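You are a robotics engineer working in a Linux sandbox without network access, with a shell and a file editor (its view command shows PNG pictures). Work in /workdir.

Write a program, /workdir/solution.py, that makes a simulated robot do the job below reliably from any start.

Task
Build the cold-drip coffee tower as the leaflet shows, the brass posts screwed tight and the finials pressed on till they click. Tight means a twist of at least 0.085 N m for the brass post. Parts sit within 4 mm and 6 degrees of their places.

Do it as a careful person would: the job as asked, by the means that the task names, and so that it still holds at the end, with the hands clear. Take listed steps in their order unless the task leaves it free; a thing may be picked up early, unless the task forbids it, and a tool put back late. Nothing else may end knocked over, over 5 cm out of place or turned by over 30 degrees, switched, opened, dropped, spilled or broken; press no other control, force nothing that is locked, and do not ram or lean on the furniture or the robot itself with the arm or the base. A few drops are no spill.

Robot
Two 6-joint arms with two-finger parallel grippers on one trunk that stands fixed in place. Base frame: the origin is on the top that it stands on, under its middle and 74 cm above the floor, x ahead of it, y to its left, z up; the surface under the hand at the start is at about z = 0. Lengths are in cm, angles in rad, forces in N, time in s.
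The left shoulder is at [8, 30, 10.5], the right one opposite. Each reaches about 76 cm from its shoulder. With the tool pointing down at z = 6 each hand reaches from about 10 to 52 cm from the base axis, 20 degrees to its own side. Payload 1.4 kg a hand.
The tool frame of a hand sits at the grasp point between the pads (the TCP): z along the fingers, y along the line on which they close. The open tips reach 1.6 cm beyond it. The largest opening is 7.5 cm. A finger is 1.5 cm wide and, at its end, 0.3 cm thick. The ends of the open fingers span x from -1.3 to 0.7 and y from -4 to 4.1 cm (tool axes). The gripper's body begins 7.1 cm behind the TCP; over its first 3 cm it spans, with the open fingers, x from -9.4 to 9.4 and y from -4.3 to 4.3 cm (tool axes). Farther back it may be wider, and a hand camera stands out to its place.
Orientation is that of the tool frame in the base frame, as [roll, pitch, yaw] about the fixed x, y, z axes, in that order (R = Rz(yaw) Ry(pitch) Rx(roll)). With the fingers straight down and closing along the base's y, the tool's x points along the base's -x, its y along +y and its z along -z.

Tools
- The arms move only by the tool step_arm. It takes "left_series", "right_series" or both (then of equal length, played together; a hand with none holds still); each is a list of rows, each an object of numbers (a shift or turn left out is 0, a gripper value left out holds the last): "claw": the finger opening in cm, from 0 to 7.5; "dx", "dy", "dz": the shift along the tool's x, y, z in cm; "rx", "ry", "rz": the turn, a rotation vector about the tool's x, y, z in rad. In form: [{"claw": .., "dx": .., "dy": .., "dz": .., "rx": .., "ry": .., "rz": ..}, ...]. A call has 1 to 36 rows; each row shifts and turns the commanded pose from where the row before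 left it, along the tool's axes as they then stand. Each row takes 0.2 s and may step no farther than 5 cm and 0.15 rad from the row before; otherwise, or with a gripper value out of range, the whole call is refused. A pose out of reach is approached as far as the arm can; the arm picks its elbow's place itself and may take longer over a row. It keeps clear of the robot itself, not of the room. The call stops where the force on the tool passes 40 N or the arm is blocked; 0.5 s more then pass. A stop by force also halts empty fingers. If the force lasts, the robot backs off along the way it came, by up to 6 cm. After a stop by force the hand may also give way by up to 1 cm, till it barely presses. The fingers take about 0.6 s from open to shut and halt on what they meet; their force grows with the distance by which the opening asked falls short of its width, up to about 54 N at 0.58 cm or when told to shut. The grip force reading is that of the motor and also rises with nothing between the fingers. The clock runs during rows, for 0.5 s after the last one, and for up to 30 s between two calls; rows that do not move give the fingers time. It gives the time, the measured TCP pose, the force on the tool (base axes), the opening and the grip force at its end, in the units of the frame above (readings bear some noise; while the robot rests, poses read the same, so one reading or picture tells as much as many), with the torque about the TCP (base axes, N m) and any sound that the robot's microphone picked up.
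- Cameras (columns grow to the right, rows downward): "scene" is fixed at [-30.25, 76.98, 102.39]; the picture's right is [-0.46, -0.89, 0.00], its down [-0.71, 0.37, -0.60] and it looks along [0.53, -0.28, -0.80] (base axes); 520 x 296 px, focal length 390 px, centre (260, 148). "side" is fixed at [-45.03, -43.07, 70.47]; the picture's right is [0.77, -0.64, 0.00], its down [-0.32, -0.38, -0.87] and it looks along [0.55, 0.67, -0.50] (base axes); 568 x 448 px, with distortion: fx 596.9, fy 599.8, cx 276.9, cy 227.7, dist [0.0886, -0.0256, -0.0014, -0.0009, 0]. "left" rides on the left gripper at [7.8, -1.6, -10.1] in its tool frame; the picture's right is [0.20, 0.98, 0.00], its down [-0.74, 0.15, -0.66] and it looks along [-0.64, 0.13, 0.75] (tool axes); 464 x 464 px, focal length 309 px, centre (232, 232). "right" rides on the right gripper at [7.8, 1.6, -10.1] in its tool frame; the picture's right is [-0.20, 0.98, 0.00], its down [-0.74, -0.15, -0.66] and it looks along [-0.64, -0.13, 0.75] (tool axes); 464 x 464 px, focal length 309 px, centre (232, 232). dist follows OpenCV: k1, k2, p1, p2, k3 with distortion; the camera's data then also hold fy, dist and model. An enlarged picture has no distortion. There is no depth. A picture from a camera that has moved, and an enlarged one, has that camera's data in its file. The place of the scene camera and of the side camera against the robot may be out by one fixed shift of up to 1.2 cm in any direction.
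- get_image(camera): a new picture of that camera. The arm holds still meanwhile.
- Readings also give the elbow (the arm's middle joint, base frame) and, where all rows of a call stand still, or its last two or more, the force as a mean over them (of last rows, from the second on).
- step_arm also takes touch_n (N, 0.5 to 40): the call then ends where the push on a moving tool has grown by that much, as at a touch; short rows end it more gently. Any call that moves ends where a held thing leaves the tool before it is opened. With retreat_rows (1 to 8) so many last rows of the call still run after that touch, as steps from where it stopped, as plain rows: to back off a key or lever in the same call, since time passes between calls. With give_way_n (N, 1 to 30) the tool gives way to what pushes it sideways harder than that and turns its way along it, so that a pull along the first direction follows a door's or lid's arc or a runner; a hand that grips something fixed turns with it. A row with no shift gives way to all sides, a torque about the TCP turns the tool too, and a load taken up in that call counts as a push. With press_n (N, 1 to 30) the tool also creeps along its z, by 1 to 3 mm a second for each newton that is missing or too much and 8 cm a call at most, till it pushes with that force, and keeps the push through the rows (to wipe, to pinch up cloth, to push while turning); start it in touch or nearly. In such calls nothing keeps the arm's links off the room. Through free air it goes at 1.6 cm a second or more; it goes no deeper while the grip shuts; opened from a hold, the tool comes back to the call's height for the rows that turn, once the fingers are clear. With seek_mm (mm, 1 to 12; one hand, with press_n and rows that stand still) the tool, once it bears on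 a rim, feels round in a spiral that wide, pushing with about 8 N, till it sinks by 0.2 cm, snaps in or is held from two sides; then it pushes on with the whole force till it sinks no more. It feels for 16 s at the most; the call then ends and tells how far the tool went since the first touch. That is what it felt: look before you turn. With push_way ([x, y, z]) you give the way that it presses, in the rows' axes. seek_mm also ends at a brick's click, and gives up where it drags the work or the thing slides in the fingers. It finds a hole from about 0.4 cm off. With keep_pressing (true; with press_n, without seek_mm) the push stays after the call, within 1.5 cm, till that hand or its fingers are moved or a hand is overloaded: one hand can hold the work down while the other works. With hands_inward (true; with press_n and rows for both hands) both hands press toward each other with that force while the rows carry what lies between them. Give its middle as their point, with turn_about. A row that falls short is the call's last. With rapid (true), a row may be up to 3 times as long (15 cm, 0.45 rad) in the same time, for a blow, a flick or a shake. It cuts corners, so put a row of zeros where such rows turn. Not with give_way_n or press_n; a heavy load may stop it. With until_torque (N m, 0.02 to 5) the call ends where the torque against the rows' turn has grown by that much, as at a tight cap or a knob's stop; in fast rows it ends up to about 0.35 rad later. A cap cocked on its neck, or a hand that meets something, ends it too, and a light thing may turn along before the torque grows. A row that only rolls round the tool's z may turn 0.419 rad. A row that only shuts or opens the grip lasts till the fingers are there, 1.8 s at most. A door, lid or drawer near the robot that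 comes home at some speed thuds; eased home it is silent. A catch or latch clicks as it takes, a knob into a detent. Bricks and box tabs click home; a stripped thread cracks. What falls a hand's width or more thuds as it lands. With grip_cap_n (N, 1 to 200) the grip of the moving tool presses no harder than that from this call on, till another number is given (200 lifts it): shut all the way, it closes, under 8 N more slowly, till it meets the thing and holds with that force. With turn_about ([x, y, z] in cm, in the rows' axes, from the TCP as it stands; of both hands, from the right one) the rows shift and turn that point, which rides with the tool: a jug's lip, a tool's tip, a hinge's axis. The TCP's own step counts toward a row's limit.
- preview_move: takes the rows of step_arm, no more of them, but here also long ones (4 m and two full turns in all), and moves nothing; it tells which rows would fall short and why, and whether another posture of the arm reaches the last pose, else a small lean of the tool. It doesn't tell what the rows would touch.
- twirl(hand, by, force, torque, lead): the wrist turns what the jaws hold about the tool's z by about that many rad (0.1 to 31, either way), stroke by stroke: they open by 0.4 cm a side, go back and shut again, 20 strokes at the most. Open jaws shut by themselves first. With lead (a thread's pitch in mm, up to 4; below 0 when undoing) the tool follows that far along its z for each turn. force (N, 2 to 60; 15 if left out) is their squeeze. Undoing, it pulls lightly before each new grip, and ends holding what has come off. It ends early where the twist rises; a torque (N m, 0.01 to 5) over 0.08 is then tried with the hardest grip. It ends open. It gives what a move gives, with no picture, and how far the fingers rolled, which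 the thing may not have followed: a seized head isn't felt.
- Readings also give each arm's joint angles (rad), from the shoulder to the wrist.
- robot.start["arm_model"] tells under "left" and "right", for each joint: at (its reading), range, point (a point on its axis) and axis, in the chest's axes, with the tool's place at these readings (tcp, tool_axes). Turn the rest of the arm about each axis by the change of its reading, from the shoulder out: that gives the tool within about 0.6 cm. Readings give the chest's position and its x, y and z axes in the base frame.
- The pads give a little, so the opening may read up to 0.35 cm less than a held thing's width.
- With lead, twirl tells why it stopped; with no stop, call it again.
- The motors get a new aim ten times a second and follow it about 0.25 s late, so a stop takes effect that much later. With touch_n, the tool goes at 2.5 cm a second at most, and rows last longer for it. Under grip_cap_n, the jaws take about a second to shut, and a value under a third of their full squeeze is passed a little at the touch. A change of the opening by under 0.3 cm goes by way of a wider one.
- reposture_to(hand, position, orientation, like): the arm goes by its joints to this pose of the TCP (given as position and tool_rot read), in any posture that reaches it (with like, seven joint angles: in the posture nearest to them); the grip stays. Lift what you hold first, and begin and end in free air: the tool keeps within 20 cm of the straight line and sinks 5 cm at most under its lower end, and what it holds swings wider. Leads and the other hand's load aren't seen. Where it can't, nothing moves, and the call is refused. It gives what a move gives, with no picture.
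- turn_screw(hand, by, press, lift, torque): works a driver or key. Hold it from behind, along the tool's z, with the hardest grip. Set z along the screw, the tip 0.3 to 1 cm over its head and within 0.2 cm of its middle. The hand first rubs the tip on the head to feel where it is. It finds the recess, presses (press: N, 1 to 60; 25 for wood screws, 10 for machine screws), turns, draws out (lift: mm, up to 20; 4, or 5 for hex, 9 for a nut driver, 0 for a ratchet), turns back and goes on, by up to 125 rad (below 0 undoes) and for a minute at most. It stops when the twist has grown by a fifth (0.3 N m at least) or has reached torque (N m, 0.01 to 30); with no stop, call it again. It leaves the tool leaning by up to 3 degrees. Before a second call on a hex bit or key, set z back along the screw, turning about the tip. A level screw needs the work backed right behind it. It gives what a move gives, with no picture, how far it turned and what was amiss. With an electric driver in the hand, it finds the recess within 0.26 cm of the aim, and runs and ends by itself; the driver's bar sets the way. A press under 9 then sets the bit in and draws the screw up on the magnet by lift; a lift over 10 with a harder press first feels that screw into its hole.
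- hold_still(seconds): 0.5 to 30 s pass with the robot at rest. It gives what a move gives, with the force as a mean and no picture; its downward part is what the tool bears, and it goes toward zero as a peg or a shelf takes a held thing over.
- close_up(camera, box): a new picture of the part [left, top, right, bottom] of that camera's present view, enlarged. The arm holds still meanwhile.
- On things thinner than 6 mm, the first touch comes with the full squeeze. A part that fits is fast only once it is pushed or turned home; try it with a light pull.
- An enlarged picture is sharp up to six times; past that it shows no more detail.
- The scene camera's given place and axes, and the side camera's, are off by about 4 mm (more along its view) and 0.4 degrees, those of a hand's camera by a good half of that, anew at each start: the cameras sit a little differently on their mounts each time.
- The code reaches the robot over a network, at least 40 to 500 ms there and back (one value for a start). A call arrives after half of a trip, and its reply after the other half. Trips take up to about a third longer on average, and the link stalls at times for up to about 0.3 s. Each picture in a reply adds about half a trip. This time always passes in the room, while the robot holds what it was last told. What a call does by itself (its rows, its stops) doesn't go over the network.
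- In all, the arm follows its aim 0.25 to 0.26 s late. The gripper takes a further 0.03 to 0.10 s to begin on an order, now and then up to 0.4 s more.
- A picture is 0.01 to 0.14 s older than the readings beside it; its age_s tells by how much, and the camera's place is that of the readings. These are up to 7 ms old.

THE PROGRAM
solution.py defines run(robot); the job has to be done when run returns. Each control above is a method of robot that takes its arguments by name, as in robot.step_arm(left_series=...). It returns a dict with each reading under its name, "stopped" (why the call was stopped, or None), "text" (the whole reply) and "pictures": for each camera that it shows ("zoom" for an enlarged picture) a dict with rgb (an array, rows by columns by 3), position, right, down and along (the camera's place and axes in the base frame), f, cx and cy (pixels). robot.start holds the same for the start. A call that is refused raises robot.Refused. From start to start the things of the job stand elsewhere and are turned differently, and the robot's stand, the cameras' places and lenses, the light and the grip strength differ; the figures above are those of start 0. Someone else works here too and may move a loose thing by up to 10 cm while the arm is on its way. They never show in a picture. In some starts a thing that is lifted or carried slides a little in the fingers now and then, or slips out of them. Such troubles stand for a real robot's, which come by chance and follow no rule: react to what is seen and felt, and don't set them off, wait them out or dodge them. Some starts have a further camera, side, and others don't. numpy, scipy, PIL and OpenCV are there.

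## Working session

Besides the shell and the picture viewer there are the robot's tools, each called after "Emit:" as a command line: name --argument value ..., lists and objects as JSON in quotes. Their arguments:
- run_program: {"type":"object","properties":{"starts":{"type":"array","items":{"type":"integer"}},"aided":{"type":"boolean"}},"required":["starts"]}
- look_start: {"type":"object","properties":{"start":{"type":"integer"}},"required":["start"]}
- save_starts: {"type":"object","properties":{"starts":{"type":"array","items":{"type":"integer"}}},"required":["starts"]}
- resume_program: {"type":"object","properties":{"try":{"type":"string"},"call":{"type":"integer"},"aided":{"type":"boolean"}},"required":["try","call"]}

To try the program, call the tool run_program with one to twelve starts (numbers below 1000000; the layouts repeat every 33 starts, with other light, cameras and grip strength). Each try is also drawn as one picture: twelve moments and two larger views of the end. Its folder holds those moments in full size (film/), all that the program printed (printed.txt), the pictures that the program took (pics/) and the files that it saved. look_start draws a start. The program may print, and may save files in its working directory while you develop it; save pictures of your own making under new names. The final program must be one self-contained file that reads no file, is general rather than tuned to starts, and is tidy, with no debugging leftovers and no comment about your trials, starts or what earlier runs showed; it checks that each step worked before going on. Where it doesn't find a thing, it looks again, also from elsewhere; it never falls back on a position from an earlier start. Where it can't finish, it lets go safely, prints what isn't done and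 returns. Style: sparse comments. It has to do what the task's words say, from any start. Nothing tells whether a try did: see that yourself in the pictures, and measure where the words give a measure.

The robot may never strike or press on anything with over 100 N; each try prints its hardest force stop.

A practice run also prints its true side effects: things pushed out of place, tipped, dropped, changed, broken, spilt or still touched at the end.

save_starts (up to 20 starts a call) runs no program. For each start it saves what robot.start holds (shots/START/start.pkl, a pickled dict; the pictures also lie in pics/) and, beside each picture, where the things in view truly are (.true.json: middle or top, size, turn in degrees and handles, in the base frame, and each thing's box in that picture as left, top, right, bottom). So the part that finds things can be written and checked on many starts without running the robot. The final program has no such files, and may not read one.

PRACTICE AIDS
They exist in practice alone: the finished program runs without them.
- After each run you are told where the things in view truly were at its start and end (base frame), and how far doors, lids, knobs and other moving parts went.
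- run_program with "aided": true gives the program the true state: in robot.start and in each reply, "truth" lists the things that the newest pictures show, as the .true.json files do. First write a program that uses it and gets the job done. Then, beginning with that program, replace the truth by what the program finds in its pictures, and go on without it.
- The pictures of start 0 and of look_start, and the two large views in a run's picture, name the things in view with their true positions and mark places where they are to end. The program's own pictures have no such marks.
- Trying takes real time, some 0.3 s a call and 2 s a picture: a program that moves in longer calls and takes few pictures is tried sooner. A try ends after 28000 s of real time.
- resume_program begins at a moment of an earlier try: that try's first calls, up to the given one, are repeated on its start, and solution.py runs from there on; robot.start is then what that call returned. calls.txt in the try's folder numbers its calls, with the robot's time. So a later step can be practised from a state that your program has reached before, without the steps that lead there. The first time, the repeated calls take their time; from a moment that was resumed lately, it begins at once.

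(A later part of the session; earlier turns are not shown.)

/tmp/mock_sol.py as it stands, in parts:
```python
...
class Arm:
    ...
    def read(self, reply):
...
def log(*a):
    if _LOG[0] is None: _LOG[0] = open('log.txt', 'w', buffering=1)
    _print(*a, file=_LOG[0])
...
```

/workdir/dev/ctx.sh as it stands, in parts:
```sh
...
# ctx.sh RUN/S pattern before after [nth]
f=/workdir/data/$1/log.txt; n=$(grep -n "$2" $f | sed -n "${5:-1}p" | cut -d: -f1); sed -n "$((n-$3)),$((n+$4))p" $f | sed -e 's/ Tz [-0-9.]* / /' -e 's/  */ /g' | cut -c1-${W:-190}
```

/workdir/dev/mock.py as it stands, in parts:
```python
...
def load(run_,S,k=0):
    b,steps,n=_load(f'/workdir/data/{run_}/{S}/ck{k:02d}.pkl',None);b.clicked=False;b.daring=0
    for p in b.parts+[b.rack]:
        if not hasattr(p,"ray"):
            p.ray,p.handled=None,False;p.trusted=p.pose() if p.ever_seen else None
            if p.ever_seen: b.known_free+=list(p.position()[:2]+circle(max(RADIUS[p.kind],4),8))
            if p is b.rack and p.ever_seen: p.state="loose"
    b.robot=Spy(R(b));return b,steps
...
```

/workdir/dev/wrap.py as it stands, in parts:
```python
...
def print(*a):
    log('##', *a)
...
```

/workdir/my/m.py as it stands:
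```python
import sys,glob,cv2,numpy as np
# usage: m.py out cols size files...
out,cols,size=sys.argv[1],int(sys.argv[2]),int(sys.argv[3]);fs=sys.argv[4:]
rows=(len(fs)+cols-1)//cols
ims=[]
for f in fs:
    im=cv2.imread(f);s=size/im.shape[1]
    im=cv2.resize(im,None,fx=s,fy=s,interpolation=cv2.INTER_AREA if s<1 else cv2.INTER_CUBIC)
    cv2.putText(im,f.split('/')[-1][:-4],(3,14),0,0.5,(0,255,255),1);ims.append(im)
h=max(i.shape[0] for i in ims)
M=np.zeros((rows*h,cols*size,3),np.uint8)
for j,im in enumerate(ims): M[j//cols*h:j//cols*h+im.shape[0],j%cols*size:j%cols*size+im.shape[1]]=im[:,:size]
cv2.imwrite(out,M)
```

View /workdir/my/t.png

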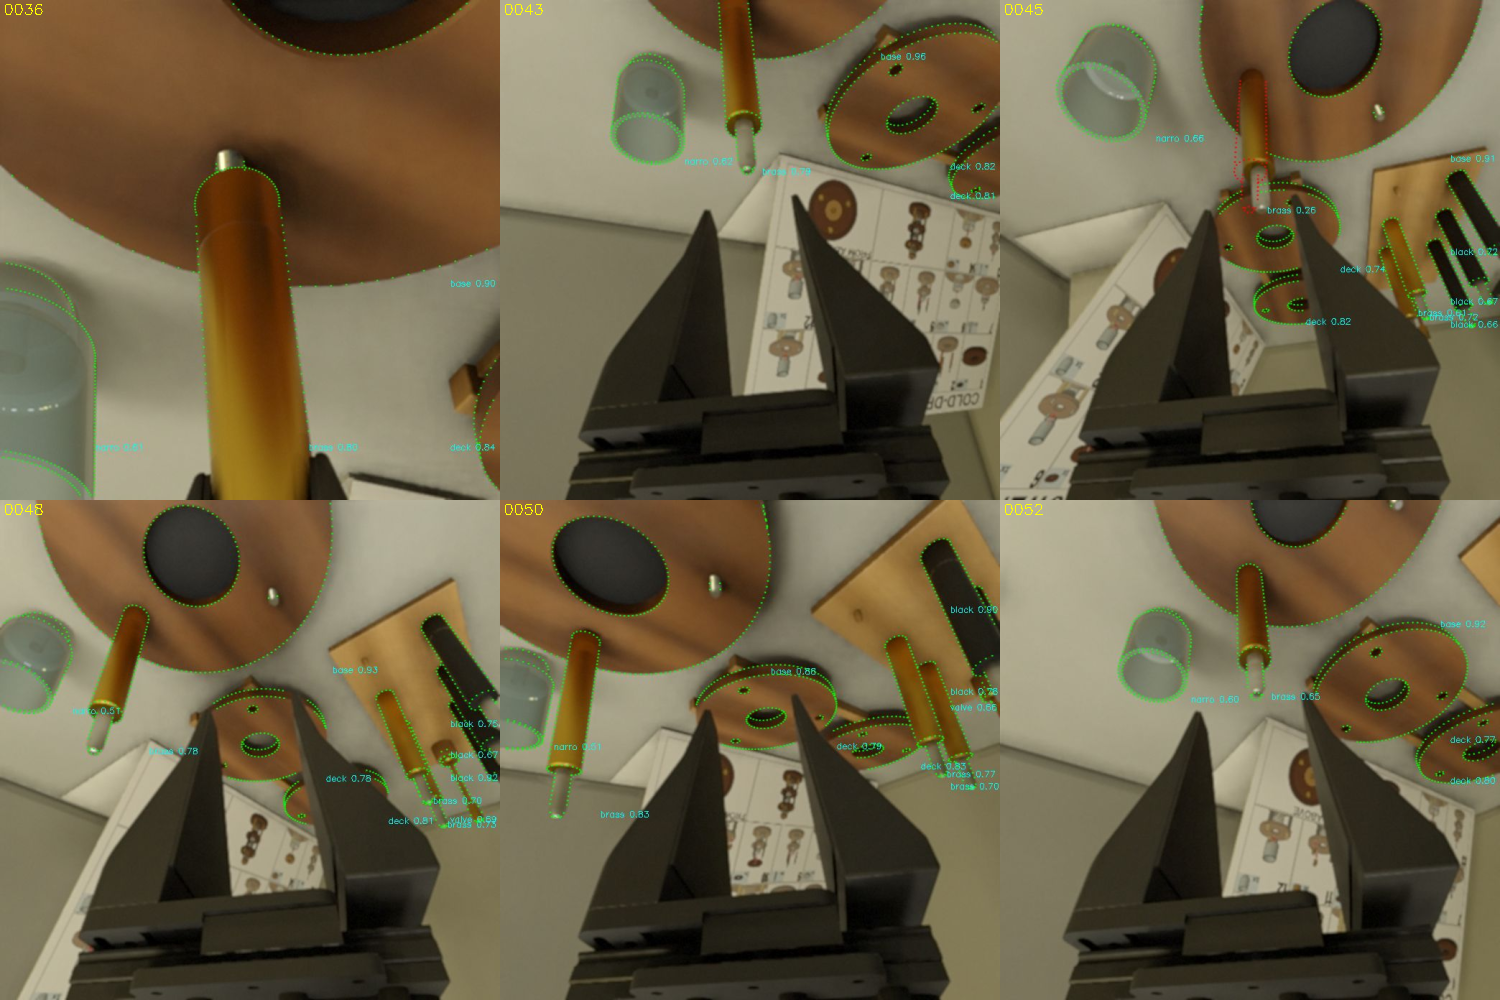

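```bash
cd /workdir && cat src/b_est.py
```

```text
# ---------------------------------------------------------------- the estimate

class Filter:
    """The mean and covariance of everything that is not known exactly."""

    def __init__(self):
        self.x, self.P = np.zeros(0), np.zeros((0, 0))

    def grow(self, sigma):
        block = slice(len(self.x), len(self.x) + len(sigma))
        self.x, self.P = np.r_[self.x, np.zeros(len(sigma))], block_diag(self.P, np.diag(np.square(sigma)))
        return block

    def measure(self, G, residual, sigma):
        gain = self.P @ G.T @ np.linalg.inv(G @ self.P @ G.T + np.diag(np.square(sigma)))
        self.x, self.P = self.x + gain @ residual, self.P - gain @ G @ self.P

    def fade(self, block, keep, sigma):
        """Keeps that share of what is known of a block and adds fresh uncertainty."""
        self.x[block] *= keep
        self.P[block] *= np.reshape(keep, (-1, 1))
        self.P[:, block] *= keep
        self.P[block, block] += np.diag(np.square(sigma))


def spread(xy, z, tilt, yaw):
    return np.array([xy, xy, z, tilt * DEG, tilt * DEG, yaw * DEG])


class Node:
    """A rigid thing, with an uncertain pose in its parent's frame."""

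    def __init__(self, est, kind, local, sigma, parent=None):
        self.est, self.kind, self.local, self.parent = est, kind, local, parent
        self.block = est.grow(sigma)

    def relative(self):
        x = self.est.x[self.block]
        return self.local @ frame(rot(x[3:]), x[:3])

    def pose(self):
        return self.parent.pose() @ self.relative() if self.parent else self.relative()

    def position(self):
        return self.pose()[:3, 3]

    def jacobian(self):
        J = self.parent.jacobian() if self.parent else np.zeros((6, len(self.est.x)))
        J[:, self.block] += adjoint(self.pose())
        return J

    def loosen(self, sigma, about=None):
        """Lets it have moved, about its own frame or one given in its parent's."""
        A = np.eye(6) if about is None else adjoint(inverse(self.relative()) @ about)
        self.est.P[self.block, self.block] += A @ np.diag(np.square(sigma)) @ A.T

    def reset(self, parent, local, sigma):
        """Starts afresh from a pose, with an uncertainty along the parent's axes."""
        self.parent, self.local = parent, local
        self.est.fade(self.block, 0.0, np.zeros(6))
        self.loosen(sigma, at(local[:3, 3]))

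    def attach(self, parent):
        """Changes the parent and keeps the pose, with all that is known of it."""
        M, J = self.pose(), self.jacobian()
        F = np.eye(len(self.est.x))
        F[self.block] = adjoint(inverse(M)) @ (J - parent.jacobian() if parent else J)
        self.est.P = F @ self.est.P @ F.T
        self.est.x[self.block] = 0
        self.parent, self.local = parent, inverse(parent.pose()) @ M if parent else M

    def motion_against(self, other, M):
        """How the state moves this node against the other, as a small motion of the frame M."""
        return adjoint(inverse(M)) @ (self.jacobian() - other.jacobian() if other else self.jacobian())


# ---------------------------------------------------------------- pictures

class Picture:
    def __init__(self, camera, data):
        self.camera, self.rgb = camera, np.asarray(data['rgb'], np.float32)
        self.focal = np.array([data['f'], data.get('fy', data['f'])])
        self.centre, self.size = np.array([data['cx'], data['cy']]), np.array(self.rgb.shape[1::-1])
        self.smooth = cv2.GaussianBlur(self.rgb, (0, 0), 0.7)
        self.known = data.get('known', np.ones(self.rgb.shape[:2], bool))
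        self.levels = {}

    def project(self, X, C=None):
        """Pixels and depths of points."""
        c = apply(inverse(self.camera.pose() if C is None else C), X)
        return c[..., :2] / np.maximum(c[..., 2:], 0.1) * self.focal + self.centre, c[..., 2]

    def on_plane(self, uv, z):
        C = self.camera.pose()
        rays = np.c_[(uv - self.centre) / self.focal, np.ones(len(uv))] @ C[:3, :3].T
        return C[:3, 3] + rays * ((z - C[2, 3]) / np.minimum(rays[:, 2], -1e-3))[:, None]

    def inside(self, uv, border=3):
        x, y = np.clip(uv, 0, self.size - 1).astype(int).T
        return ((uv > border) & (uv < self.size - border)).all(-1) & self.known[y, x]

    def steps(self, uv, normal, reach):
        """The offsets and strengths of the clearest edges across each point of an outline."""
        s = np.arange(-reach - 1, reach + 1.01, 0.5)
        along, profile = normal[:, ::-1] * [1, -1], 0
        for k in (-1.2, 0, 1.2):
            at_ = ((uv + k * along - 0.5)[:, None] + s[:, None] * normal[:, None]).astype(np.float32)
            profile = profile + cv2.remap(self.smooth, at_, None, cv2.INTER_LINEAR, borderMode=cv2.BORDER_REPLICATE) / 3
        g = norm(profile[:, 2:] - profile[:, :-2], axis=2)
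        a, b, c = g[:, :-2], g[:, 1:-1], g[:, 2:]
        strength = np.where((b >= a) & (b > c), b * b / (b * b + (2 + 0.025 * profile[:, 2:-2].mean(2)) ** 2), 0)
        offset = s[2:-2] + 0.25 * (a - c) / np.minimum(a - 2 * b + c, -1e-6)
        rank = strength * (1 + 0.05 * np.log1p(b))
        best = np.argsort(-rank, axis=1)[:, :4]
        return np.take_along_axis(offset, best, 1), np.take_along_axis(strength, best, 1)

    def edge_maps(self, scale):
        """Edge strength by direction (eight of them), in a copy of the picture shrunk by scale."""
        if scale not in self.levels:
            small = cv2.resize(self.rgb, None, fx=1 / scale, fy=1 / scale, interpolation=cv2.INTER_AREA)
            small = cv2.GaussianBlur(small, (0, 0), 0.9)
            gx, gy = cv2.Sobel(small, -1, 1, 0) / 8, cv2.Sobel(small, -1, 0, 1) / 8
            xx, xy, yy = (gx * gx).sum(2), (gx * gy).sum(2), (gy * gy).sum(2)
            floor = xx + yy + (2 + 0.025 * small.mean(2)) ** 2
            self.levels[scale] = np.array([np.maximum((xx - yy) * np.float32(np.cos(a)) + 2 * xy * np.float32(np.sin(a)), 0) / floor
                                           for a in np.arange(8) * np.pi / 4])
        return self.levels[scale]


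def direction_bin(normal):
    return np.round(np.arctan2(normal[..., 1], normal[..., 0]) * 8 / np.pi).astype(int) % 8


class Outline:
    """The edges of one part that one picture should show."""

    def __init__(self, picture, part, others, blocks, gap=3.5):
        self.picture, self.part = picture, part
        C, self.M = picture.camera.pose(), part.pose()
        eye = C[:3, 3]
        own_eye = apply(inverse(self.M), eye)
        local, way = outline(part.kind, own_eye, picture.focal[0], gap)
        X = apply(self.M, local)
        uv, depth = picture.project(X, C)
        shown = ~hidden_by(part.kind, local, own_eye)
        self.whole = shown.sum()
        keep = np.flatnonzero(shown & picture.inside(uv) & (depth > 2))
        for other, M in others:
            if other is not part and len(keep) and self.may_hide(other, M, eye):
                A = inverse(M)
                keep = keep[~hidden_by(other.kind, apply(A, X[keep]), apply(A, eye))]
        for block, M in blocks:
            if len(keep):
                A = inverse(M)
                keep = keep[~block.hides(apply(A, X[keep]), apply(A, eye), 0.12)]
        X, self.uv, depth = X[keep], uv[keep], depth[keep]
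        along = unit(picture.project(X + 0.01 * way[keep] @ self.M[:3, :3].T, C)[0] - self.uv)
        self.normal = along[:, ::-1] * [-1, 1]
        across = self.normal * picture.focal
        pull = np.c_[across, -((self.uv - picture.centre) * self.normal).sum(1)] / depth[:, None] @ C[:3, :3].T
        self.middle = X.mean(0) if len(X) else self.M[:3, 3]
        self.rows = np.c_[pull, np.cross(X - self.middle, pull)]
        self.G = part.motion_against(picture.camera, at(self.middle))
        self.ray, self.quality, self.shares = self.middle - eye, 0.0, np.ones(len(X))
        if part.kind == 'collar':  # black on black hardly shows
            self.shares[~on_silhouette(part.kind, local[keep], way[keep], own_eye)] = 0.15

    def may_hide(self, other, M, eye):
        mine, theirs = apply(self.M, UP * HEIGHT[self.part.kind] / 2) - eye, apply(M, UP * HEIGHT[other.kind] / 2) - eye
        sizes = [np.hypot(RADIUS[kind], HEIGHT[kind] / 2) for kind in (self.part.kind, other.kind)]
        return norm(unit(mine) - unit(theirs)) < 1.3 * (sizes[0] / norm(mine) + sizes[1] / norm(theirs))

    def model_error(self):
        pixel = norm(self.ray) / self.picture.focal[0]
        size = np.hypot(RADIUS[self.part.kind], HEIGHT[self.part.kind] / 2)
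        sideways = np.hypot(0.01, 0.15 * pixel)
        shift = sideways ** 2 * np.eye(3) + np.outer(self.ray, self.ray) * (sideways / size) ** 2
        return block_diag(shift, np.eye(3) * (sideways / size) ** 2)

    def pixel_jacobian(self):
        C = self.picture.camera.pose()
        c = self.ray @ C[:3, :3]
        return np.c_[np.eye(2), -c[:2] / c[2]] * self.picture.focal[:, None] / c[2] @ C[:3, :3].T @ self.G[:3]

    def best_shift(self, covariance):
        """Where the whole outline fits best, within three sigma of where it is expected."""
        reach = min(3 * np.sqrt(np.linalg.eigvalsh(covariance)[1]) + 2, 200)
        size = self.uv.std(0).min()
        scale = 2 ** int(np.clip(np.log2(max(min(reach / 8, size / 4), 1)), 0, 3))
        n = int(reach / scale) + 1
        maps = np.pad(self.picture.edge_maps(scale), ((0, 0), (n + 1, n + 1), (n + 1, n + 1)))
        score = sum(maps[k, y + 1:y + 2 * n + 2, x + 1:x + 2 * n + 2]
                    for (x, y), k in zip((self.uv / scale).astype(int), direction_bin(self.normal))) / len(self.uv)
        shifts = np.stack(np.meshgrid(*[np.arange(-n, n + 1.0) * scale] * 2), -1)
        distance = (shifts @ np.linalg.inv(covariance + np.eye(2) * scale ** 2) * shifts).sum(-1)
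        best = np.unravel_index(np.argmax(score - 0.01 * distance), score.shape)
        return shifts[best], score[best], scale


def fit_outlines(est, make, prior, reaches):
    """Moves the state till the outlines lie on edges. Returns them, with the covariance that follows."""
    x0, P0 = prior
    for reach in reaches:
        lines = make()
        if not lines:
            return [], P0
        G = np.vstack([line.G for line in lines])
        S = G @ P0 @ G.T + block_diag(*[line.model_error() for line in lines])
        mean, d = G @ (x0 - est.x), np.zeros(len(G))
        steps = [line.picture.steps(line.uv, line.normal, reach) for line in lines]
        for width in np.geomspace(reach / 2, 0.8, 7):
            H, b = [], []
            for line, (offset, strength), move in zip(lines, steps, d.reshape(-1, 6)):
                miss = offset - (line.rows @ move)[:, None]
                weight = strength * np.exp(-0.5 * (miss / width) ** 2)
                line.quality = np.average(weight.max(1), weights=line.shares)
                weight = weight / (weight.sum(1, keepdims=True) + 0.25) / (0.9 * width) ** 2
                H.append(line.rows.T * weight.sum(1) @ line.rows)
                b.append(line.rows.T @ (weight * miss).sum(1))
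            H = block_diag(*H)
            K = np.linalg.inv(np.eye(len(G)) + H @ S)
            pull = K @ (np.concatenate(b) + H @ (d - mean))
            d = mean + S @ pull
        est.x = x0 + P0 @ G.T @ pull
    P = P0 - P0 @ G.T @ K @ H @ G @ P0
    return lines, (P + P.T) / 2


def track(est, pairs, parts, blocks, least=0.42, search=True):
    """Corrects the estimate by (picture, part) pairs. Returns the outlines; those under least were not used."""
    def outlines(chosen):
        others = [(part, part.pose()) for part in parts]
        lines = [Outline(picture, part, others, blocks) for picture, part in chosen]
        return [line for line in lines if len(line.uv) >= 8]

    prior = est.x.copy(), est.P.copy()
    for line in sorted(outlines(pairs if search else []), key=lambda line: -len(line.uv)):
        for line in outlines([(line.picture, line.part)]):
            G = line.pixel_jacobian()
            covariance = G @ est.P @ G.T
            if np.trace(covariance) > 1.5 ** 2:
                shift, score, scale = line.best_shift(covariance)
                if score > least:
                    est.measure(G, shift, [scale, scale])
    lines, P = fit_outlines(est, lambda: outlines(pairs), prior, (7 if search else 4, 3))
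    good = [line for line in lines if line.quality >= least]
    if len(good) < len(lines):
        again, P = fit_outlines(est, lambda: outlines([(line.picture, line.part) for line in good]), prior, (3,))
        lines = again + [line for line in lines if line not in good]
        if not again:
            est.x = prior[0]
    est.P = P
    return lines
```

```bash
cd /workdir && grep -n "^##\|^STEP\| > \(take\|set_down\|tighten\|find_tower\|put_aside\)\|< confirm\|heard" data/026/27/log.txt | cut -c1-170 | sed -n '28,75p'
```

```text
376: > set_down St(r deck h48 lean22 cost0.5 at [ 36.4  -12.95  11.58])
400: < confirm None miss [0.01 0.06 0.08] tilt 0.2 cpu0.2
401:STEP 6 narrow call 291 t 631.6 cpu 52
405: > take St(r narrow h-18 lean22 cost0.9 at [ 49.62 -45.97   0.02])
413: > set_down St(r narrow h30 lean22 cost0.5 at [ 36.43 -12.89  11.09])
439: < confirm None miss [-0.01 -0.03 -0.08] tilt 0.2 cpu0.3
440:STEP 7 filter call 316 t 667.0 cpu 57
444: > take St(r filter h-0 lean28 cost0.3 at [ 23.64 -20.74   0.02])
453: > set_down St(r filter h36 lean28 cost2.5 at [ 36.34 -12.94  12.86])
477: < confirm None miss [-0.    0.04 -0.01] tilt 1.2 cpu0.2
478:STEP 8 spreader call 342 t 705.3 cpu 60
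482: > take St(r spreader h-6 lean22 cost1.3 at [ 41.87 -34.97   0.  ])
490: > set_down St(r spreader h36 lean23 cost1.7 at [ 36.33 -12.94  16.94])
511: < confirm None miss [-0.02 -0.   -0.07] tilt 1.5 cpu0.3
512:STEP 9 black call 363 t 735.6 cpu 64
516: > take St(r black h80 lean28 cost0.2 at [10.14 -6.06  0.81])
525: > set_down St(r black h24 lean28 cost0.7 at [ 41.94 -12.93  12.63])
547: < confirm None miss [ 0.16  0.06 -0.21] tilt 0.9 cpu0.2
548:STEP 10 black call 386 t 767.8 cpu 67
552: > take St(r black h80 lean28 cost0.4 at [11.68 -0.74  0.8 ])
560: > set_down St(r black h30 lean28 cost0.6 at [33.7  -8.13 12.61])
581: < confirm None miss [ 0.08  0.14 -0.15] tilt 0.9 cpu0.2
582:STEP 11 black call 408 t 799.4 cpu 70
586: > take St(r black h80 lean28 cost0.5 at [13.22  4.56  0.8 ])
594: > set_down St(r black h30 lean28 cost0.4 at [ 33.75 -17.71  12.63])
616: < confirm None miss [ 0.23  0.14 -0.17] tilt 0.3 cpu0.3
617:STEP 12 deck call 430 t 831.2 cpu 73
621: > take St(l deck h-33 lean50 cost0.4 at [35.34 28.21  1.39])
629: > set_down St(l deck h-41 lean51 cost1.1 at [ 36.39 -12.96  21.39])
662: < confirm None miss [-0.01 -0.08 -0.12] tilt 3.3 cpu0.8
663:STEP 13 finial call 460 t 874.5 cpu 78
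667: > take St(r finial h-6 lean34 cost2.8 at [ 13.39 -17.08   0.  ])
675: > set_down St(r finial h30 lean34 cost2.2 at [ 42.1  -12.88  22.43])
679: > find_tower right
688:## the tower is not where it was; trying again
689: > set_down St(r finial h25 lean34 cost2.2 at [ 42.1  -12.89  22.42])
693: > find_tower right
702:## the tower is not where it was; trying again
703: > set_down St(r finial h25 lean34 cost2.1 at [ 42.24 -12.73  22.42])
707: > find_tower right
716:## the tower is not where it was; trying again
717: > put_aside right
718: > set_down St(r finial h-29 lean34 cost2.9 at [ 30.8 -45.6   0. ])
734:## the finial has to be taken anew; trying again
741: > take St(r finial h-23 lean45 cost2.5 at [ 30.92 -45.64   0.  ])
749: > set_down St(r finial h66 lean45 cost2.4 at [ 42.28 -12.78  22.42])
753: > find_tower right
762:## the tower is not where it was; trying again
```

```bash
cd /workdir && sed -n 629,688p data/026/27/log.txt | sed -e 's/ Tz [-0-9.]* / /' -e 's/  */ /g' | cut -c1-230
```

```text
 > set_down St(l deck h-41 lean51 cost1.1 at [ 36.39 -12.96 21.39])
 438 t846 step r n12 [30.37, -44.31, 50.23] F [0.7, 1.0, 0.7] w 3.08 0.0 
 439 t850 step l n14 [32.67, -16.33, 28.69] F [-1.3, 5.4, -4.2] w 4.85 48.7 
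 440 look left f309 cpu0.8 deckH:0.85/62 spreaB:0.83/47 finiaL:0.88/100 blackB:0.88/59 blackB:0.87/58 
 held est-true [0.06 0.19 0.03] tilt est 2.7 true 2 true [36.4, -13.3, 26.4]
 441 t852 step l n4 [32.22, -16.23, 27.14] F [3.0, -6.3, 3.6] w 4.85 48.6 
 442 t853 step l n2 [32.44, -16.21, 26.99] F [-1.5, 4.7, -4.0] w 4.85 48.8 
 443 look left f436 cpu0.4 deckH:0.85/65 deckB:0.97/4 narroB:0.80/19 spreaB:0.69/84 finiaL:0.90/100 blackB:0.86/45 blackB:0.83/12 blackB:0.89/61 
 held est-true [0.06 0.16 0.02] tilt est 0.6 true 1 true [36.2, -12.9, 24.9]
 444 t855 step l n2 [32.42, -16.46, 27.15] F [-2.0, 6.1, -4.1] w 4.85 49.0 
 445 look left f436 cpu0.4 deckH:0.85/65 deckB:0.92/2 narroB:0.79/13 spreaB:0.64/75 finiaL:0.86/79 blackB:0.86/47 blackB:0.86/64 
 held est-true [0.03 0.2 0.07] tilt est 0.2 true 0 true [36.2, -13.2, 25.0]
 446 t856 step l n2 [32.61, -16.34, 26.77] F [1.5, -4.4, 2.8] w 4.85 49.3 
 447 look left f436 cpu0.3 deckH:0.84/65 deckB:0.96/4 narroB:0.81/20 spreaB:0.65/84 finiaL:0.88/75 blackB:0.85/38 blackB:0.88/61 
 held est-true [0.01 0.21 0.03] tilt est 0.4 true 1 true [36.2, -13.2, 24.6]
 448 t858 step l n2 [32.79, -16.25, 26.81] F [1.0, -2.7, 1.1] w 4.85 48.6 
 449 look left f436 cpu0.5 deckH:0.84/65 deckB:0.97/4 narroB:0.81/20 spreaB:0.66/84 finiaL:0.84/83 blackB:0.84/41 blackB:0.89/60 
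 held est-true [0.02 0.16 0.06] tilt est 0.3 true 1 true [36.3, -13.1, 24.6]
 < line_up None off [-0.06 0.04 2.77] h 2.77 tilt 0.3 cpu1.7
 450 t860 step l n4 [32.76, -16.33, 26.31] F [1.7, -7.4, 3.2] w 4.85 48.6 
 451 t861 step l n2 [32.89, -16.34, 26.33] F [1.5, -7.1, 4.1] w 4.85 49.2 
 452 t863 step l n6 [32.98, -16.52, 25.75] F [2.0, -5.8, 6.3] w 4.85 47.9 
 453 t864 step l n6 [33.12, -16.52, 25.16] F [-2.4, 3.0, -1.8] w 4.85 48.0 
 454 t866 step l n6 [33.33, -16.55, 24.98] F [-1.6, 5.0, -0.6] w 4.85 48.0 
 455 t868 step l n6 [33.35, -16.61, 24.98] F [0.5, -4.2, 7.7] w 4.85 48.3 
 < lower True off [ 0.64 -0.3 1.02] h 1.12 tilt 3.1 cpu0.1
 456 t869 step l n1 claw 7.2 [33.02, -16.37, 24.37] F [-3.1, 5.4, -3.8] w 7.14 0.3 
 457 t871 step l n5 [33.22, -16.5, 29.19] F [-2.8, 5.5, -3.6] w 7.14 0.0 
 > confirm left Part(deck [ 36.38 -12.97 21.39] tilt 0.2) Place(deck [ 36.38 -12.97 21.39])
 458 look left f309 cpu0.3 blackB:0.63/15 blackB:0.74/14 deckB:0.25/59 
 > peek None 45
 459 t874 step l n13 [33.63, 15.34, 20.41] F [2.6, -0.9, 2.1] w 7.14 0.1 
 460 look left f309 cpu0.4 baseB:0.91/76 deckB:0.45/70 deckB:0.92/45 collaB:0.63/22 beakeB:0.87/21 narroB:0.90/18 wideL:0.74/11 spreaB:0.74/47 finiaL:0.85/100 finiaL:0.94/100 finiaL:0.92/100 brassB:0.93/50 brassB:0.83/63 brassB:0.
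 < confirm None miss [-0.01 -0.08 -0.12] tilt 3.3 cpu0.8
STEP 13 finial call 460 t 874.5 cpu 78
 > carry Place(finial [ 57. -30.85 0. ]) Place(finial [ 42.09 -12.9 22.42])
 > plan Place(finial [ 57. -30.85 0. ]) Place(finial [ 42.09 -12.9 22.42])
 < plan [St(r finial h-6 lean34 cost2.8 at [ 13.39 -17.08 0. ]) .. St(r finial h12 lean34 cost2.2 at [ 42.09 -12.9 22.42])] cpu1.4
 > take St(r finial h-6 lean34 cost2.8 at [ 13.39 -17.08 0. ])
 461 t880 step r n16 claw 4.2 [13.46, -17.28, 11.43] F [0.9, 0.1, 1.2] w 4.17 0.0 
 462 look right f309 cpu0.5 baseB:0.88/75 deckB:0.83/40 beakeB:0.94/10 wideL:0.87/24 finiaL:0.86/100 finiaL:0.87/100 finiaL:0.84/100 brassB:0.87/61 brassB:0.87/64 blackB:0.81/39 
 463 t883 step r n7 [13.51, -17.22, 4.99] F [-0.3, 0.7, 3.0] w 4.17 0.1 
 464 look right f309 cpu0.3 baseB:0.85/63 finiaL:0.85/100 finiaL:0.83/100 finiaL:0.82/100 brassB:0.78/34 brassB:0.86/65 
 465 t885 step r n5 [13.56, -17.3, 2.27] F [-0.4, 0.0, 1.5] w 4.17 0.1 
 466 t886 step r n1 claw 0.0 {'grip_cap_n': 200} [13.54, -17.25, 2.26] F [0.2, -1.7, 0.1] w 1.69 51.3 
 467 t888 step r n7 [13.74, -17.32, 11.49] F [-0.6, -1.6, -1.9] w 1.69 51.2 
 > set_down St(r finial h30 lean34 cost2.2 at [ 42.1 -12.88 22.43])
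 468 t892 step r n15 [41.93, -13.53, 27.68] F [-3.6, -1.1, -3.6] w 1.69 51.1 
 469 look right f309 cpu0.4 finiaH:0.95/70 blackB:0.49/19 deckB:0.32/41 
 held est-true [-7.88 13.97 25.76] tilt est 0.6 true 0 true [50.1, -26.9, 1.1]
 > find_tower right
 470 look right f309 cpu0.3 finiaH:0.94/70 deckB:0.24/44 blackB:0.34/14 
 held est-true [-7.88 13.97 25.76] tilt est 0.7 true 0 true [50.1, -26.9, 1.1]
 > peek None 60
 471 t896 step r n11 [27.05, -24.91, 19.95] F [0.9, 0.1, 1.5] w 1.69 51.0 
 472 look right f309 cpu0.5 baseB:0.88/78 deckB:0.87/54 beakeB:0.94/25 narroB:0.82/7 wideL:0.86/70 finiaL:0.87/100 finiaL:0.85/100 finiaH:0.83/70 brassB:0.87/17 brassB:0.77/37 brassB:0.72/58 blackB:0.65/24 blackB:0.87/54 blackB:0.
 held est-true [-22.79 2.3 18.01] tilt est 4.1 true 0 true [50.1, -26.9, 1.1]
 473 look right f309 cpu0.7 baseB:0.87/78 deckB:0.86/54 beakeB:0.90/25 narroB:0.65/7 wideL:0.85/69 finiaL:0.84/100 finiaL:0.85/100 finiaH:0.84/68 brassB:0.77/17 brassB:0.70/37 brassB:0.69/58 blackB:0.74/24 blackB:0.87/54 blackB:0.
 held est-true [-22.77 2.28 18.01] tilt est 4.1 true 0 true [50.1, -26.9, 1.1]
## the tower is not where it was; trying again
```

```bash
cd /workdir && python my/m.py my/t.png 3 500 data/026/27/views/0{443,449,458,460,469,472}.jpg
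```

```text
(no output)
```

View /workdir/my/t.png

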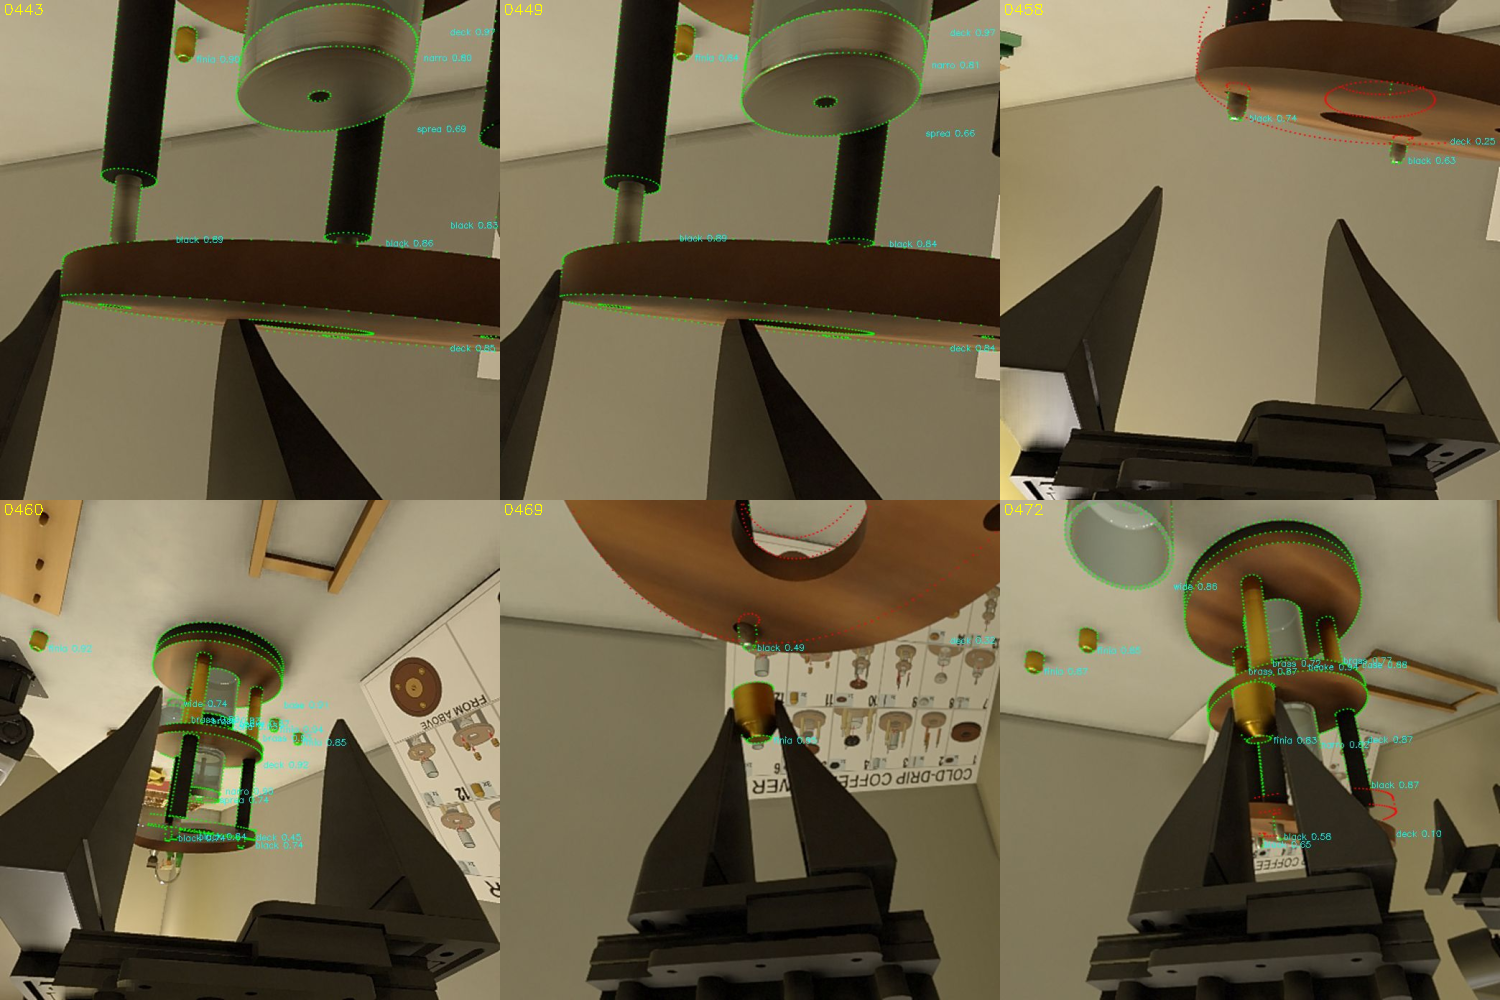

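```bash
cd /workdir && ls data; cat > my/st1.py <<'E'
import re,glob,collections,numpy as np
L=collections.defaultdict(list);C=collections.defaultdict(list)
for f in sorted(glob.glob('data/02[3-6]/*/log.txt')):
    kind=None;lines=open(f).read().split('\n');last=None
    for i,l in enumerate(lines):
        if m:=re.match(r' > set_down St\(\w (\w+) .* at \[(.*)\]',l): kind=m[1]; z=float(m[2].split()[2]); last=None
        if m:=re.match(r' < lower True off \[(.*)\] h (\S+) tilt (\S+)',l):
            o=np.array(m[1].split(),float); last=(np.hypot(*o[:2]),float(m[2]),float(m[3]),f[5:-8],i)
        if l.startswith(' > confirm') and last and z>1: L[kind].append(last); last=None
        if m:=re.match(r' < confirm None miss \[(.*)\] tilt (\S+)',l):
            q=[float(x) for x in re.findall(kind[:5]+r'B:(\S+)/',lines[i-1])]
            if q: C[kind].append((min(q) if len(q)==1 else np.nan,float(m[2]),np.array(m[1].split(),float)[2],f[5:-8],i))
for k,v in L.items():
    a=np.array([x[:3] for x in v]);print(k,len(v),'off',np.percentile(a[:,0],[50,90,100]).round(2),'h',np.percentile(a[:,1],[0,10,50,90,100]).round(2),'tilt',np.percentile(a[:,2],[50,90,100]).round(1), [x[3:] for x in v if x[1]>(1.1 if k=='filter' else .5 if k=='finial' else .3)])
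for k,v in C.items():
    a=np.array([x[:3] for x in v]);print(k,len(v),'q',np.nanpercentile(a[:,0],[0,10,50]).round(2),'tilt',np.percentile(a[:,1],[50,90,100]).round(1),'z',np.percentile(a[:,2],[0,10,50,90,100]).round(2))
E
python my/st1.py 2>&1 | cut -c1-220
```

```text
014_start15
015_start1
015_start13
015_start17
015_start19
015_start21
015_start23
015_start27
015_start3
015_start30
015_start4
015_start6
015_start7
020
022
023
024
026
prev.pkl
brass 57 off [0.09 0.27 0.7 ] h [-0.28 -0.09  0.02  0.09  0.13] tilt [0.2 0.6 1.3] []
beaker 18 off [0.07 0.14 0.86] h [-0.05 -0.03  0.02  0.09  0.23] tilt [0.2 0.5 1.4] []
collar 20 off [0.06 0.1  0.15] h [-0.09 -0.03  0.02  0.05  0.09] tilt [0.1 0.3 0.3] []
narrow 22 off [0.06 0.18 0.44] h [-0.11 -0.07  0.01  0.08  0.15] tilt [0.1 0.8 1.1] []
filter 20 off [0.07 0.1  0.15] h [0.42 0.54 0.62 0.68 0.75] tilt [0.1 0.2 0.3] []
spreader 20 off [0.1  0.2  0.26] h [-0.17 -0.12 -0.06 -0.01  0.23] tilt [0.3 0.7 0.8] []
black 50 off [0.04 0.11 0.14] h [-0.2  -0.09  0.    0.05  0.08] tilt [0.2 0.4 0.5] []
deck 29 off [0.13 0.32 0.71] h [0.04 0.07 0.15 0.22 1.12] tilt [0.5 1.  3.1] [('026/27', 653)]
finial 21 off [0.07 0.19 0.27] h [0.01 0.04 0.1  0.24 0.25] tilt [0.3 0.8 0.9] []
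wide 13 off [0.33 0.97 1.07] h [0.09 0.11 0.2  0.51 0.67] tilt [1.  2.5 2.7] [('023/15', 887), ('026/22', 813), ('026/30', 801)]
valve 15 off [0.14 0.22 0.28] h [-0.01  0.01  0.07  0.17  0.24] tilt [0.4 0.7 0.8] []
lid 14 off [0.14 0.2  0.34] h [-0.04 -0.02  0.05  0.1   0.12] tilt [0.6 0.8 0.8] []
brass 104 q [0.75 0.78 0.84] tilt [0.6 1.1 3.1] z [-0.42 -0.19 -0.08  0.11  0.2 ]
beaker 22 q [0.84 0.89 0.91] tilt [0.2 0.3 0.3] z [-0.01 -0.01  0.03  0.06  0.07]
collar 22 q [0.75 0.81 0.84] tilt [1.4 1.7 1.9] z [-0.27 -0.23 -0.17 -0.13 -0.06]
deck 41 q [0.8  0.83 0.88] tilt [0.2 0.3 3.3] z [-0.12  0.08  0.1   0.12  0.16]
narrow 22 q [0.61 0.73 0.78] tilt [0.2 0.4 0.6] z [-0.12 -0.09 -0.06 -0.05 -0.04]
filter 20 q [0.68 0.7  0.78] tilt [1.2 1.5 1.8] z [-0.1  -0.08 -0.05 -0.01  0.01]
spreader 20 q [0.69 0.72 0.78] tilt [1.2 1.5 1.6] z [-0.13 -0.11 -0.08 -0.05 -0.03]
black 59 q [0.78 0.82 0.84] tilt [0.6 1.1 2. ] z [-0.3  -0.25 -0.18 -0.1  -0.04]
finial 20 q [0.72 0.74 0.8 ] tilt [0.9 1.9 2.7] z [0.   0.01 0.06 0.1  0.11]
wide 16 q [0.63 0.64 0.68] tilt [0.2 0.3 0.4] z [0.11 0.12 0.14 0.15 0.16]
valve 15 q [0.82 0.83 0.87] tilt [0.8 1.4 1.8] z [-0.19 -0.09 -0.03  0.03  0.16]
lid 14 q [0.64 0.7  0.74] tilt [0.7 0.9 1.1] z [-0.14 -0.1  -0.08 -0.07 -0.07]
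```

```bash
cd /workdir && for x in 22:813 30:801; do s=${x%:*}; n=${x#*:}; sed -n "$((n-20)),$((n+6))p" data/026/$s/log.txt | sed -e 's/ Tz [-0-9.]* / /' -e 's/  */ /g' | cut -c1-170; echo; done
```

```text
 539 t1089 step l n6 [44.27, -5.29, 6.89] F [-0.6, 0.1, 2.6] w 7.51 0.1 
 540 t1092 step l n1 claw 0.0 {'grip_cap_n': 25} [44.36, -5.39, 6.88] F [0.7, 0.5, 2.1] w 5.75 20.8 
 541 t1094 step l n7 [44.64, -5.14, 15.89] F [-4.4, 3.8, -3.2] w 5.73 21.6 
 > set_down St(l wide h-6 lean40 cost0.5 at [36.37 17.07 20.7 ])
 542 t1098 step l n16 [36.07, 16.92, 32.26] F [2.1, -1.8, 2.4] w 5.73 21.8 
 543 look left f309 cpu0.6 deckB:0.81/37 wideH:0.63/89 finiaB:0.76/25 finiaB:0.74/61 blackB:0.91/20 
 held est-true [-0.05 0.14 -0.01] tilt est 0.7 true 1 true [36.2, 17.0, 29.2]
 544 t1101 step l n4 [36.1, 16.93, 30.39] F [2.4, -2.5, 2.5] w 5.73 20.8 
 545 t1102 step l n4 [36.1, 16.87, 29.37] F [2.9, -1.0, 2.6] w 5.73 21.3 
 546 look left f711 cpu0.6 deckB:0.85/20 wideH:0.68/36 finiaB:0.66/24 blackB:0.88/4 
 held est-true [-0.09 0.12 -0.03] tilt est 0.4 true 1 true [36.4, 17.1, 26.3]
 547 t1105 step l n2 [36.23, 16.78, 29.61] F [-2.5, 0.4, -3.3] w 5.73 21.2 
 548 look left f694 cpu0.6 deckB:0.85/22 wideH:0.69/36 finiaB:0.64/25 blackB:0.88/7 
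 held est-true [-0.02 0.15 0.01] tilt est 0.4 true 1 true [36.4, 16.9, 26.5]
 < line_up None off [ 0.06 -0.05 2.21] h 2.21 tilt 0.4 cpu1.3
 549 t1107 step l n4 [36.16, 16.82, 29.25] F [2.1, -1.6, 2.3] w 5.73 21.9 
 550 t1109 step l n4 [36.17, 16.86, 29.05] F [0.7, -1.1, 5.3] w 5.73 21.2 
 551 t1111 step l n5 [36.29, 16.7, 28.99] F [0.5, 0.2, 6.7] w 5.73 21.5 
 552 t1113 step l n6 [36.94, 16.57, 28.54] F [2.1, 0.6, 7.4] w 5.74 20.8 
 553 t1115 step l n6 [36.8, 16.46, 27.94] F [1.2, 0.7, 1.1] w 5.74 20.7 
 554 t1117 step l n6 [36.97, 16.57, 27.86] F [-2.2, 0.9, 0.5] w 5.74 21.3 
 < lower True off [ 1.03 -0.3 0.51] h 0.51 tilt 2.7 cpu0.1
 555 t1118 step l n1 claw 7.2 [36.3, 16.68, 27.28] F [0.2, -0.1, 1.0] w 7.24 0.1 
 556 t1120 step l n5 [36.51, 16.7, 32.53] F [-2.0, 1.2, -4.0] w 7.24 0.0 
 > confirm left Part(wide [36.35 17.09 20.71] tilt 0.0) Place(wide [36.35 17.09 20.71])
 557 look left f309 cpu0.3 deckB:0.85/13 wideB:0.71/80 finiaB:0.80/46 
 < confirm None miss [ 0.05 -0.05 0.15] tilt 0.2 cpu0.3

 542 t975 step l n6 [12.66, 5.67, 6.44] F [-1.1, -0.4, 2.4] w 7.5 0.0 
 543 t977 step l n1 claw 0.0 {'grip_cap_n': 25} [12.67, 5.63, 6.36] F [-0.9, 3.6, 2.4] w 5.74 22.5 
 544 t979 step l n7 [12.93, 5.86, 15.36] F [-1.2, 2.4, -2.7] w 5.74 22.2 
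 > set_down St(l wide h-5 lean40 cost0.5 at [36.31 16.99 20.7 ])
 545 t983 step l n17 [36.23, 17.42, 31.64] F [-2.0, 1.8, -4.2] w 5.74 22.3 
 546 look left f309 cpu0.7 deckB:0.86/39 wideH:0.59/86 finiaB:0.67/63 finiaB:0.77/25 blackB:0.91/22 
 held est-true [-0.21 -0.05 0.03] tilt est 0.7 true 1 true [36.3, 17.0, 29.2]
 547 t985 step l n4 [36.11, 17.32, 29.86] F [3.2, -1.8, 3.0] w 5.74 22.5 
 548 t987 step l n4 [36.34, 17.42, 28.87] F [1.3, -2.0, 2.5] w 5.74 22.5 
 549 look left f687 cpu0.7 deckB:0.85/22 wideH:0.77/36 finiaB:0.51/29 blackB:0.89/5 
 held est-true [-0.15 -0.01 -0.03] tilt est 2.4 true 1 true [36.4, 16.9, 26.4]
 550 t989 step l n2 [36.47, 17.59, 29.03] F [-2.8, 0.7, -4.6] w 5.74 22.5 
 551 look left f690 cpu0.3 deckB:0.86/22 wideH:0.76/36 finiaB:0.49/25 blackB:0.85/7 
 held est-true [-0.12 0.05 -0.05] tilt est 0.3 true 3 true [36.4, 17.0, 26.6]
 < line_up None off [-0. 0.09 2.23] h 2.23 tilt 0.3 cpu1.1
 552 t990 step l n4 [36.34, 17.37, 28.92] F [-0.1, 0.6, 0.7] w 5.74 22.2 
 553 t992 step l n5 [36.32, 17.43, 28.46] F [0.8, -0.7, 2.8] w 5.74 22.5 
 554 t994 step l n5 [36.42, 17.38, 28.38] F [-0.9, 1.3, 7.5] w 5.74 21.8 
 555 t995 step l n6 [37.05, 17.16, 28.0] F [1.0, 0.3, 7.2] w 5.76 22.9 
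 556 t997 step l n6 [37.05, 17.18, 27.38] F [1.2, -0.2, 1.9] w 5.75 23.1 
 557 t999 step l n5 [37.13, 17.07, 27.35] F [2.3, 0.4, 5.3] w 5.75 22.9 
 < lower True off [ 0.98 -0.29 0.62] h 0.67 tilt 2.6 cpu0.1
 558 t1000 step l n1 claw 7.2 [36.52, 17.27, 26.82] F [1.0, 0.0, 0.9] w 7.16 0.0 
 559 t1001 step l n5 [36.75, 17.37, 31.89] F [-2.0, 0.7, -3.9] w 7.16 0.1 
 > confirm left Part(wide [36.3 16.95 20.71] tilt 0.1) Place(wide [36.29 16.95 20.71])
 560 look left f309 cpu0.2 deckB:0.97/14 wideB:0.72/82 finiaB:0.77/53 
 < confirm None miss [-0.02 0.06 0.15] tilt 0.2 cpu0.3
```

```bash
cd /workdir && cat > my/st2.py <<'E'
import pickle,glob,numpy as np,collections,re
from numpy.linalg import norm
rows=[]
for f in sorted(glob.glob('data/02[46]/*/moves.pkl')):
    try: M=pickle.load(open(f,'rb'))
    except Exception as e: print(f,e); continue
    log=open(f[:-9]+'log.txt').read().split('\n')
    ends={}
    for i,l in enumerate(log):
        if l.startswith(' < lower'):
            ends[int(log[i-1].split()[0])]=l.split()[2]
    for m in M:
        if not m['free'] and m['load'] and m['rest']==1:
            d=(m['reading']-m['expected'])[:3,3]
            left=min([e-m['n'] for e in ends if e>=m['n']] or [99])
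            rows.append((m['load'],d[2],norm(d[:2]),m['F'][2],left,f[5:-10],m['n'], ends.get(m['n']+left)))
print(len(rows))
a=[r for r in rows if 2<=r[4]<12 and r[7]=='True']
A=np.array([r[1:4] for r in a])
print('lag z pct',np.percentile(A[:,0],[1,10,50,90,99,99.7]).round(2),'lat',np.percentile(A[:,1],[50,90,99,99.7]).round(2),'F',np.percentile(A[:,2],[1,50,90,99]).round(1))
for r in sorted(a,key=lambda r:-r[1])[:45]: print(r[0],'%.2f %.2f F%.1f'%r[1:4],*r[4:7],end=' | ')
print()
print('False:',[(r[0],round(r[1],2),round(r[2],2),r[3],r[5],r[6]) for r in rows if r[4]==0 and r[7]=='False'][:30])
E
python my/st2.py | fold -w 200
```

```text
1413
lag z pct [-0.28 -0.13 -0.03  0.07  0.3   0.67] lat [0.07 0.13 0.33 0.78] F [-3.4  2.2  3.5  5.5]
wide 0.85 0.64 F7.2 2 026/30 555 | wide 0.82 0.79 F7.4 2 026/22 552 | deck 0.67 0.33 F-1.8 2 026/27 453 | deck 0.57 0.93 F1.0 3 026/30 457 | wide 0.47 0.12 F6.7 3 026/22 551 | deck 0.46 0.24 F6.3 3 02
6/27 452 | wide 0.43 0.03 F7.5 3 026/30 554 | narrow 0.27 0.34 F1.4 2 026/31 357 | beaker 0.25 0.11 F0.2 5 026/28 221 | wide 0.24 0.09 F0.7 5 026/30 552 | deck 0.23 0.05 F4.1 4 026/27 451 | beaker 0.2
3 0.35 F7.0 2 026/28 224 | brass 0.22 0.04 F4.2 2 026/25 67 | black 0.22 0.08 F1.9 5 026/20 431 | brass 0.21 0.05 F6.2 3 026/25 66 | finial 0.20 0.02 F-0.7 5 026/32 487 | deck 0.20 0.03 F0.0 2 026/30 
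458 | wide 0.19 0.10 F0.8 3 026/31 589 | narrow 0.19 0.27 F0.0 3 026/31 356 | brass 0.18 0.07 F0.1 3 026/16 42 | beaker 0.17 0.12 F0.4 3 026/22 234 | black 0.17 0.02 F1.3 5 026/16 508 | wide 0.16 0.06
 F5.3 4 026/22 550 | deck 0.16 0.24 F1.7 4 026/30 456 | beaker 0.15 0.11 F-0.1 2 026/16 241 | black 0.15 0.06 F2.4 4 026/29 565 | wide 0.15 0.15 F2.8 4 026/30 553 | deck 0.15 0.09 F0.9 4 026/31 335 | 
brass 0.14 0.04 F0.4 2 026/16 103 | black 0.14 0.08 F2.0 5 026/20 453 | deck 0.14 0.01 F0.9 6 026/43 249 | collar 0.14 0.05 F1.7 2 026/32 268 | brass 0.13 0.07 F1.0 3 026/25 120 | beaker 0.13 0.15 F3.
7 3 026/28 223 | deck 0.13 0.06 F0.8 2 026/29 443 | brass 0.12 0.03 F0.4 3 026/27 107 | filter 0.12 0.06 F2.3 6 026/20 384 | filter 0.12 0.07 F0.0 3 026/25 353 | filter 0.12 0.11 F1.7 3 026/30 342 | l
id 0.12 0.06 F1.1 4 026/16 691 | black 0.12 0.07 F2.2 2 026/20 480 | wide 0.11 0.06 F4.7 4 026/31 588 | finial 0.11 0.03 F3.7 4 026/29 632 | black 0.10 0.11 F2.6 2 026/32 442 | valve 0.10 0.01 F-1.1 5
 026/32 592 | 
False: []
```

```bash
cd /workdir && python my/m.py my/t.png 3 600 data/026/30/views/0{546,549,551}.jpg data/026/22/views/0{543,546,548}.jpg; grep -h "wide water\|round deck" runs/026_start30/*.txt | tail -3 | cut -c1-300
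```

```text
(no output)
```

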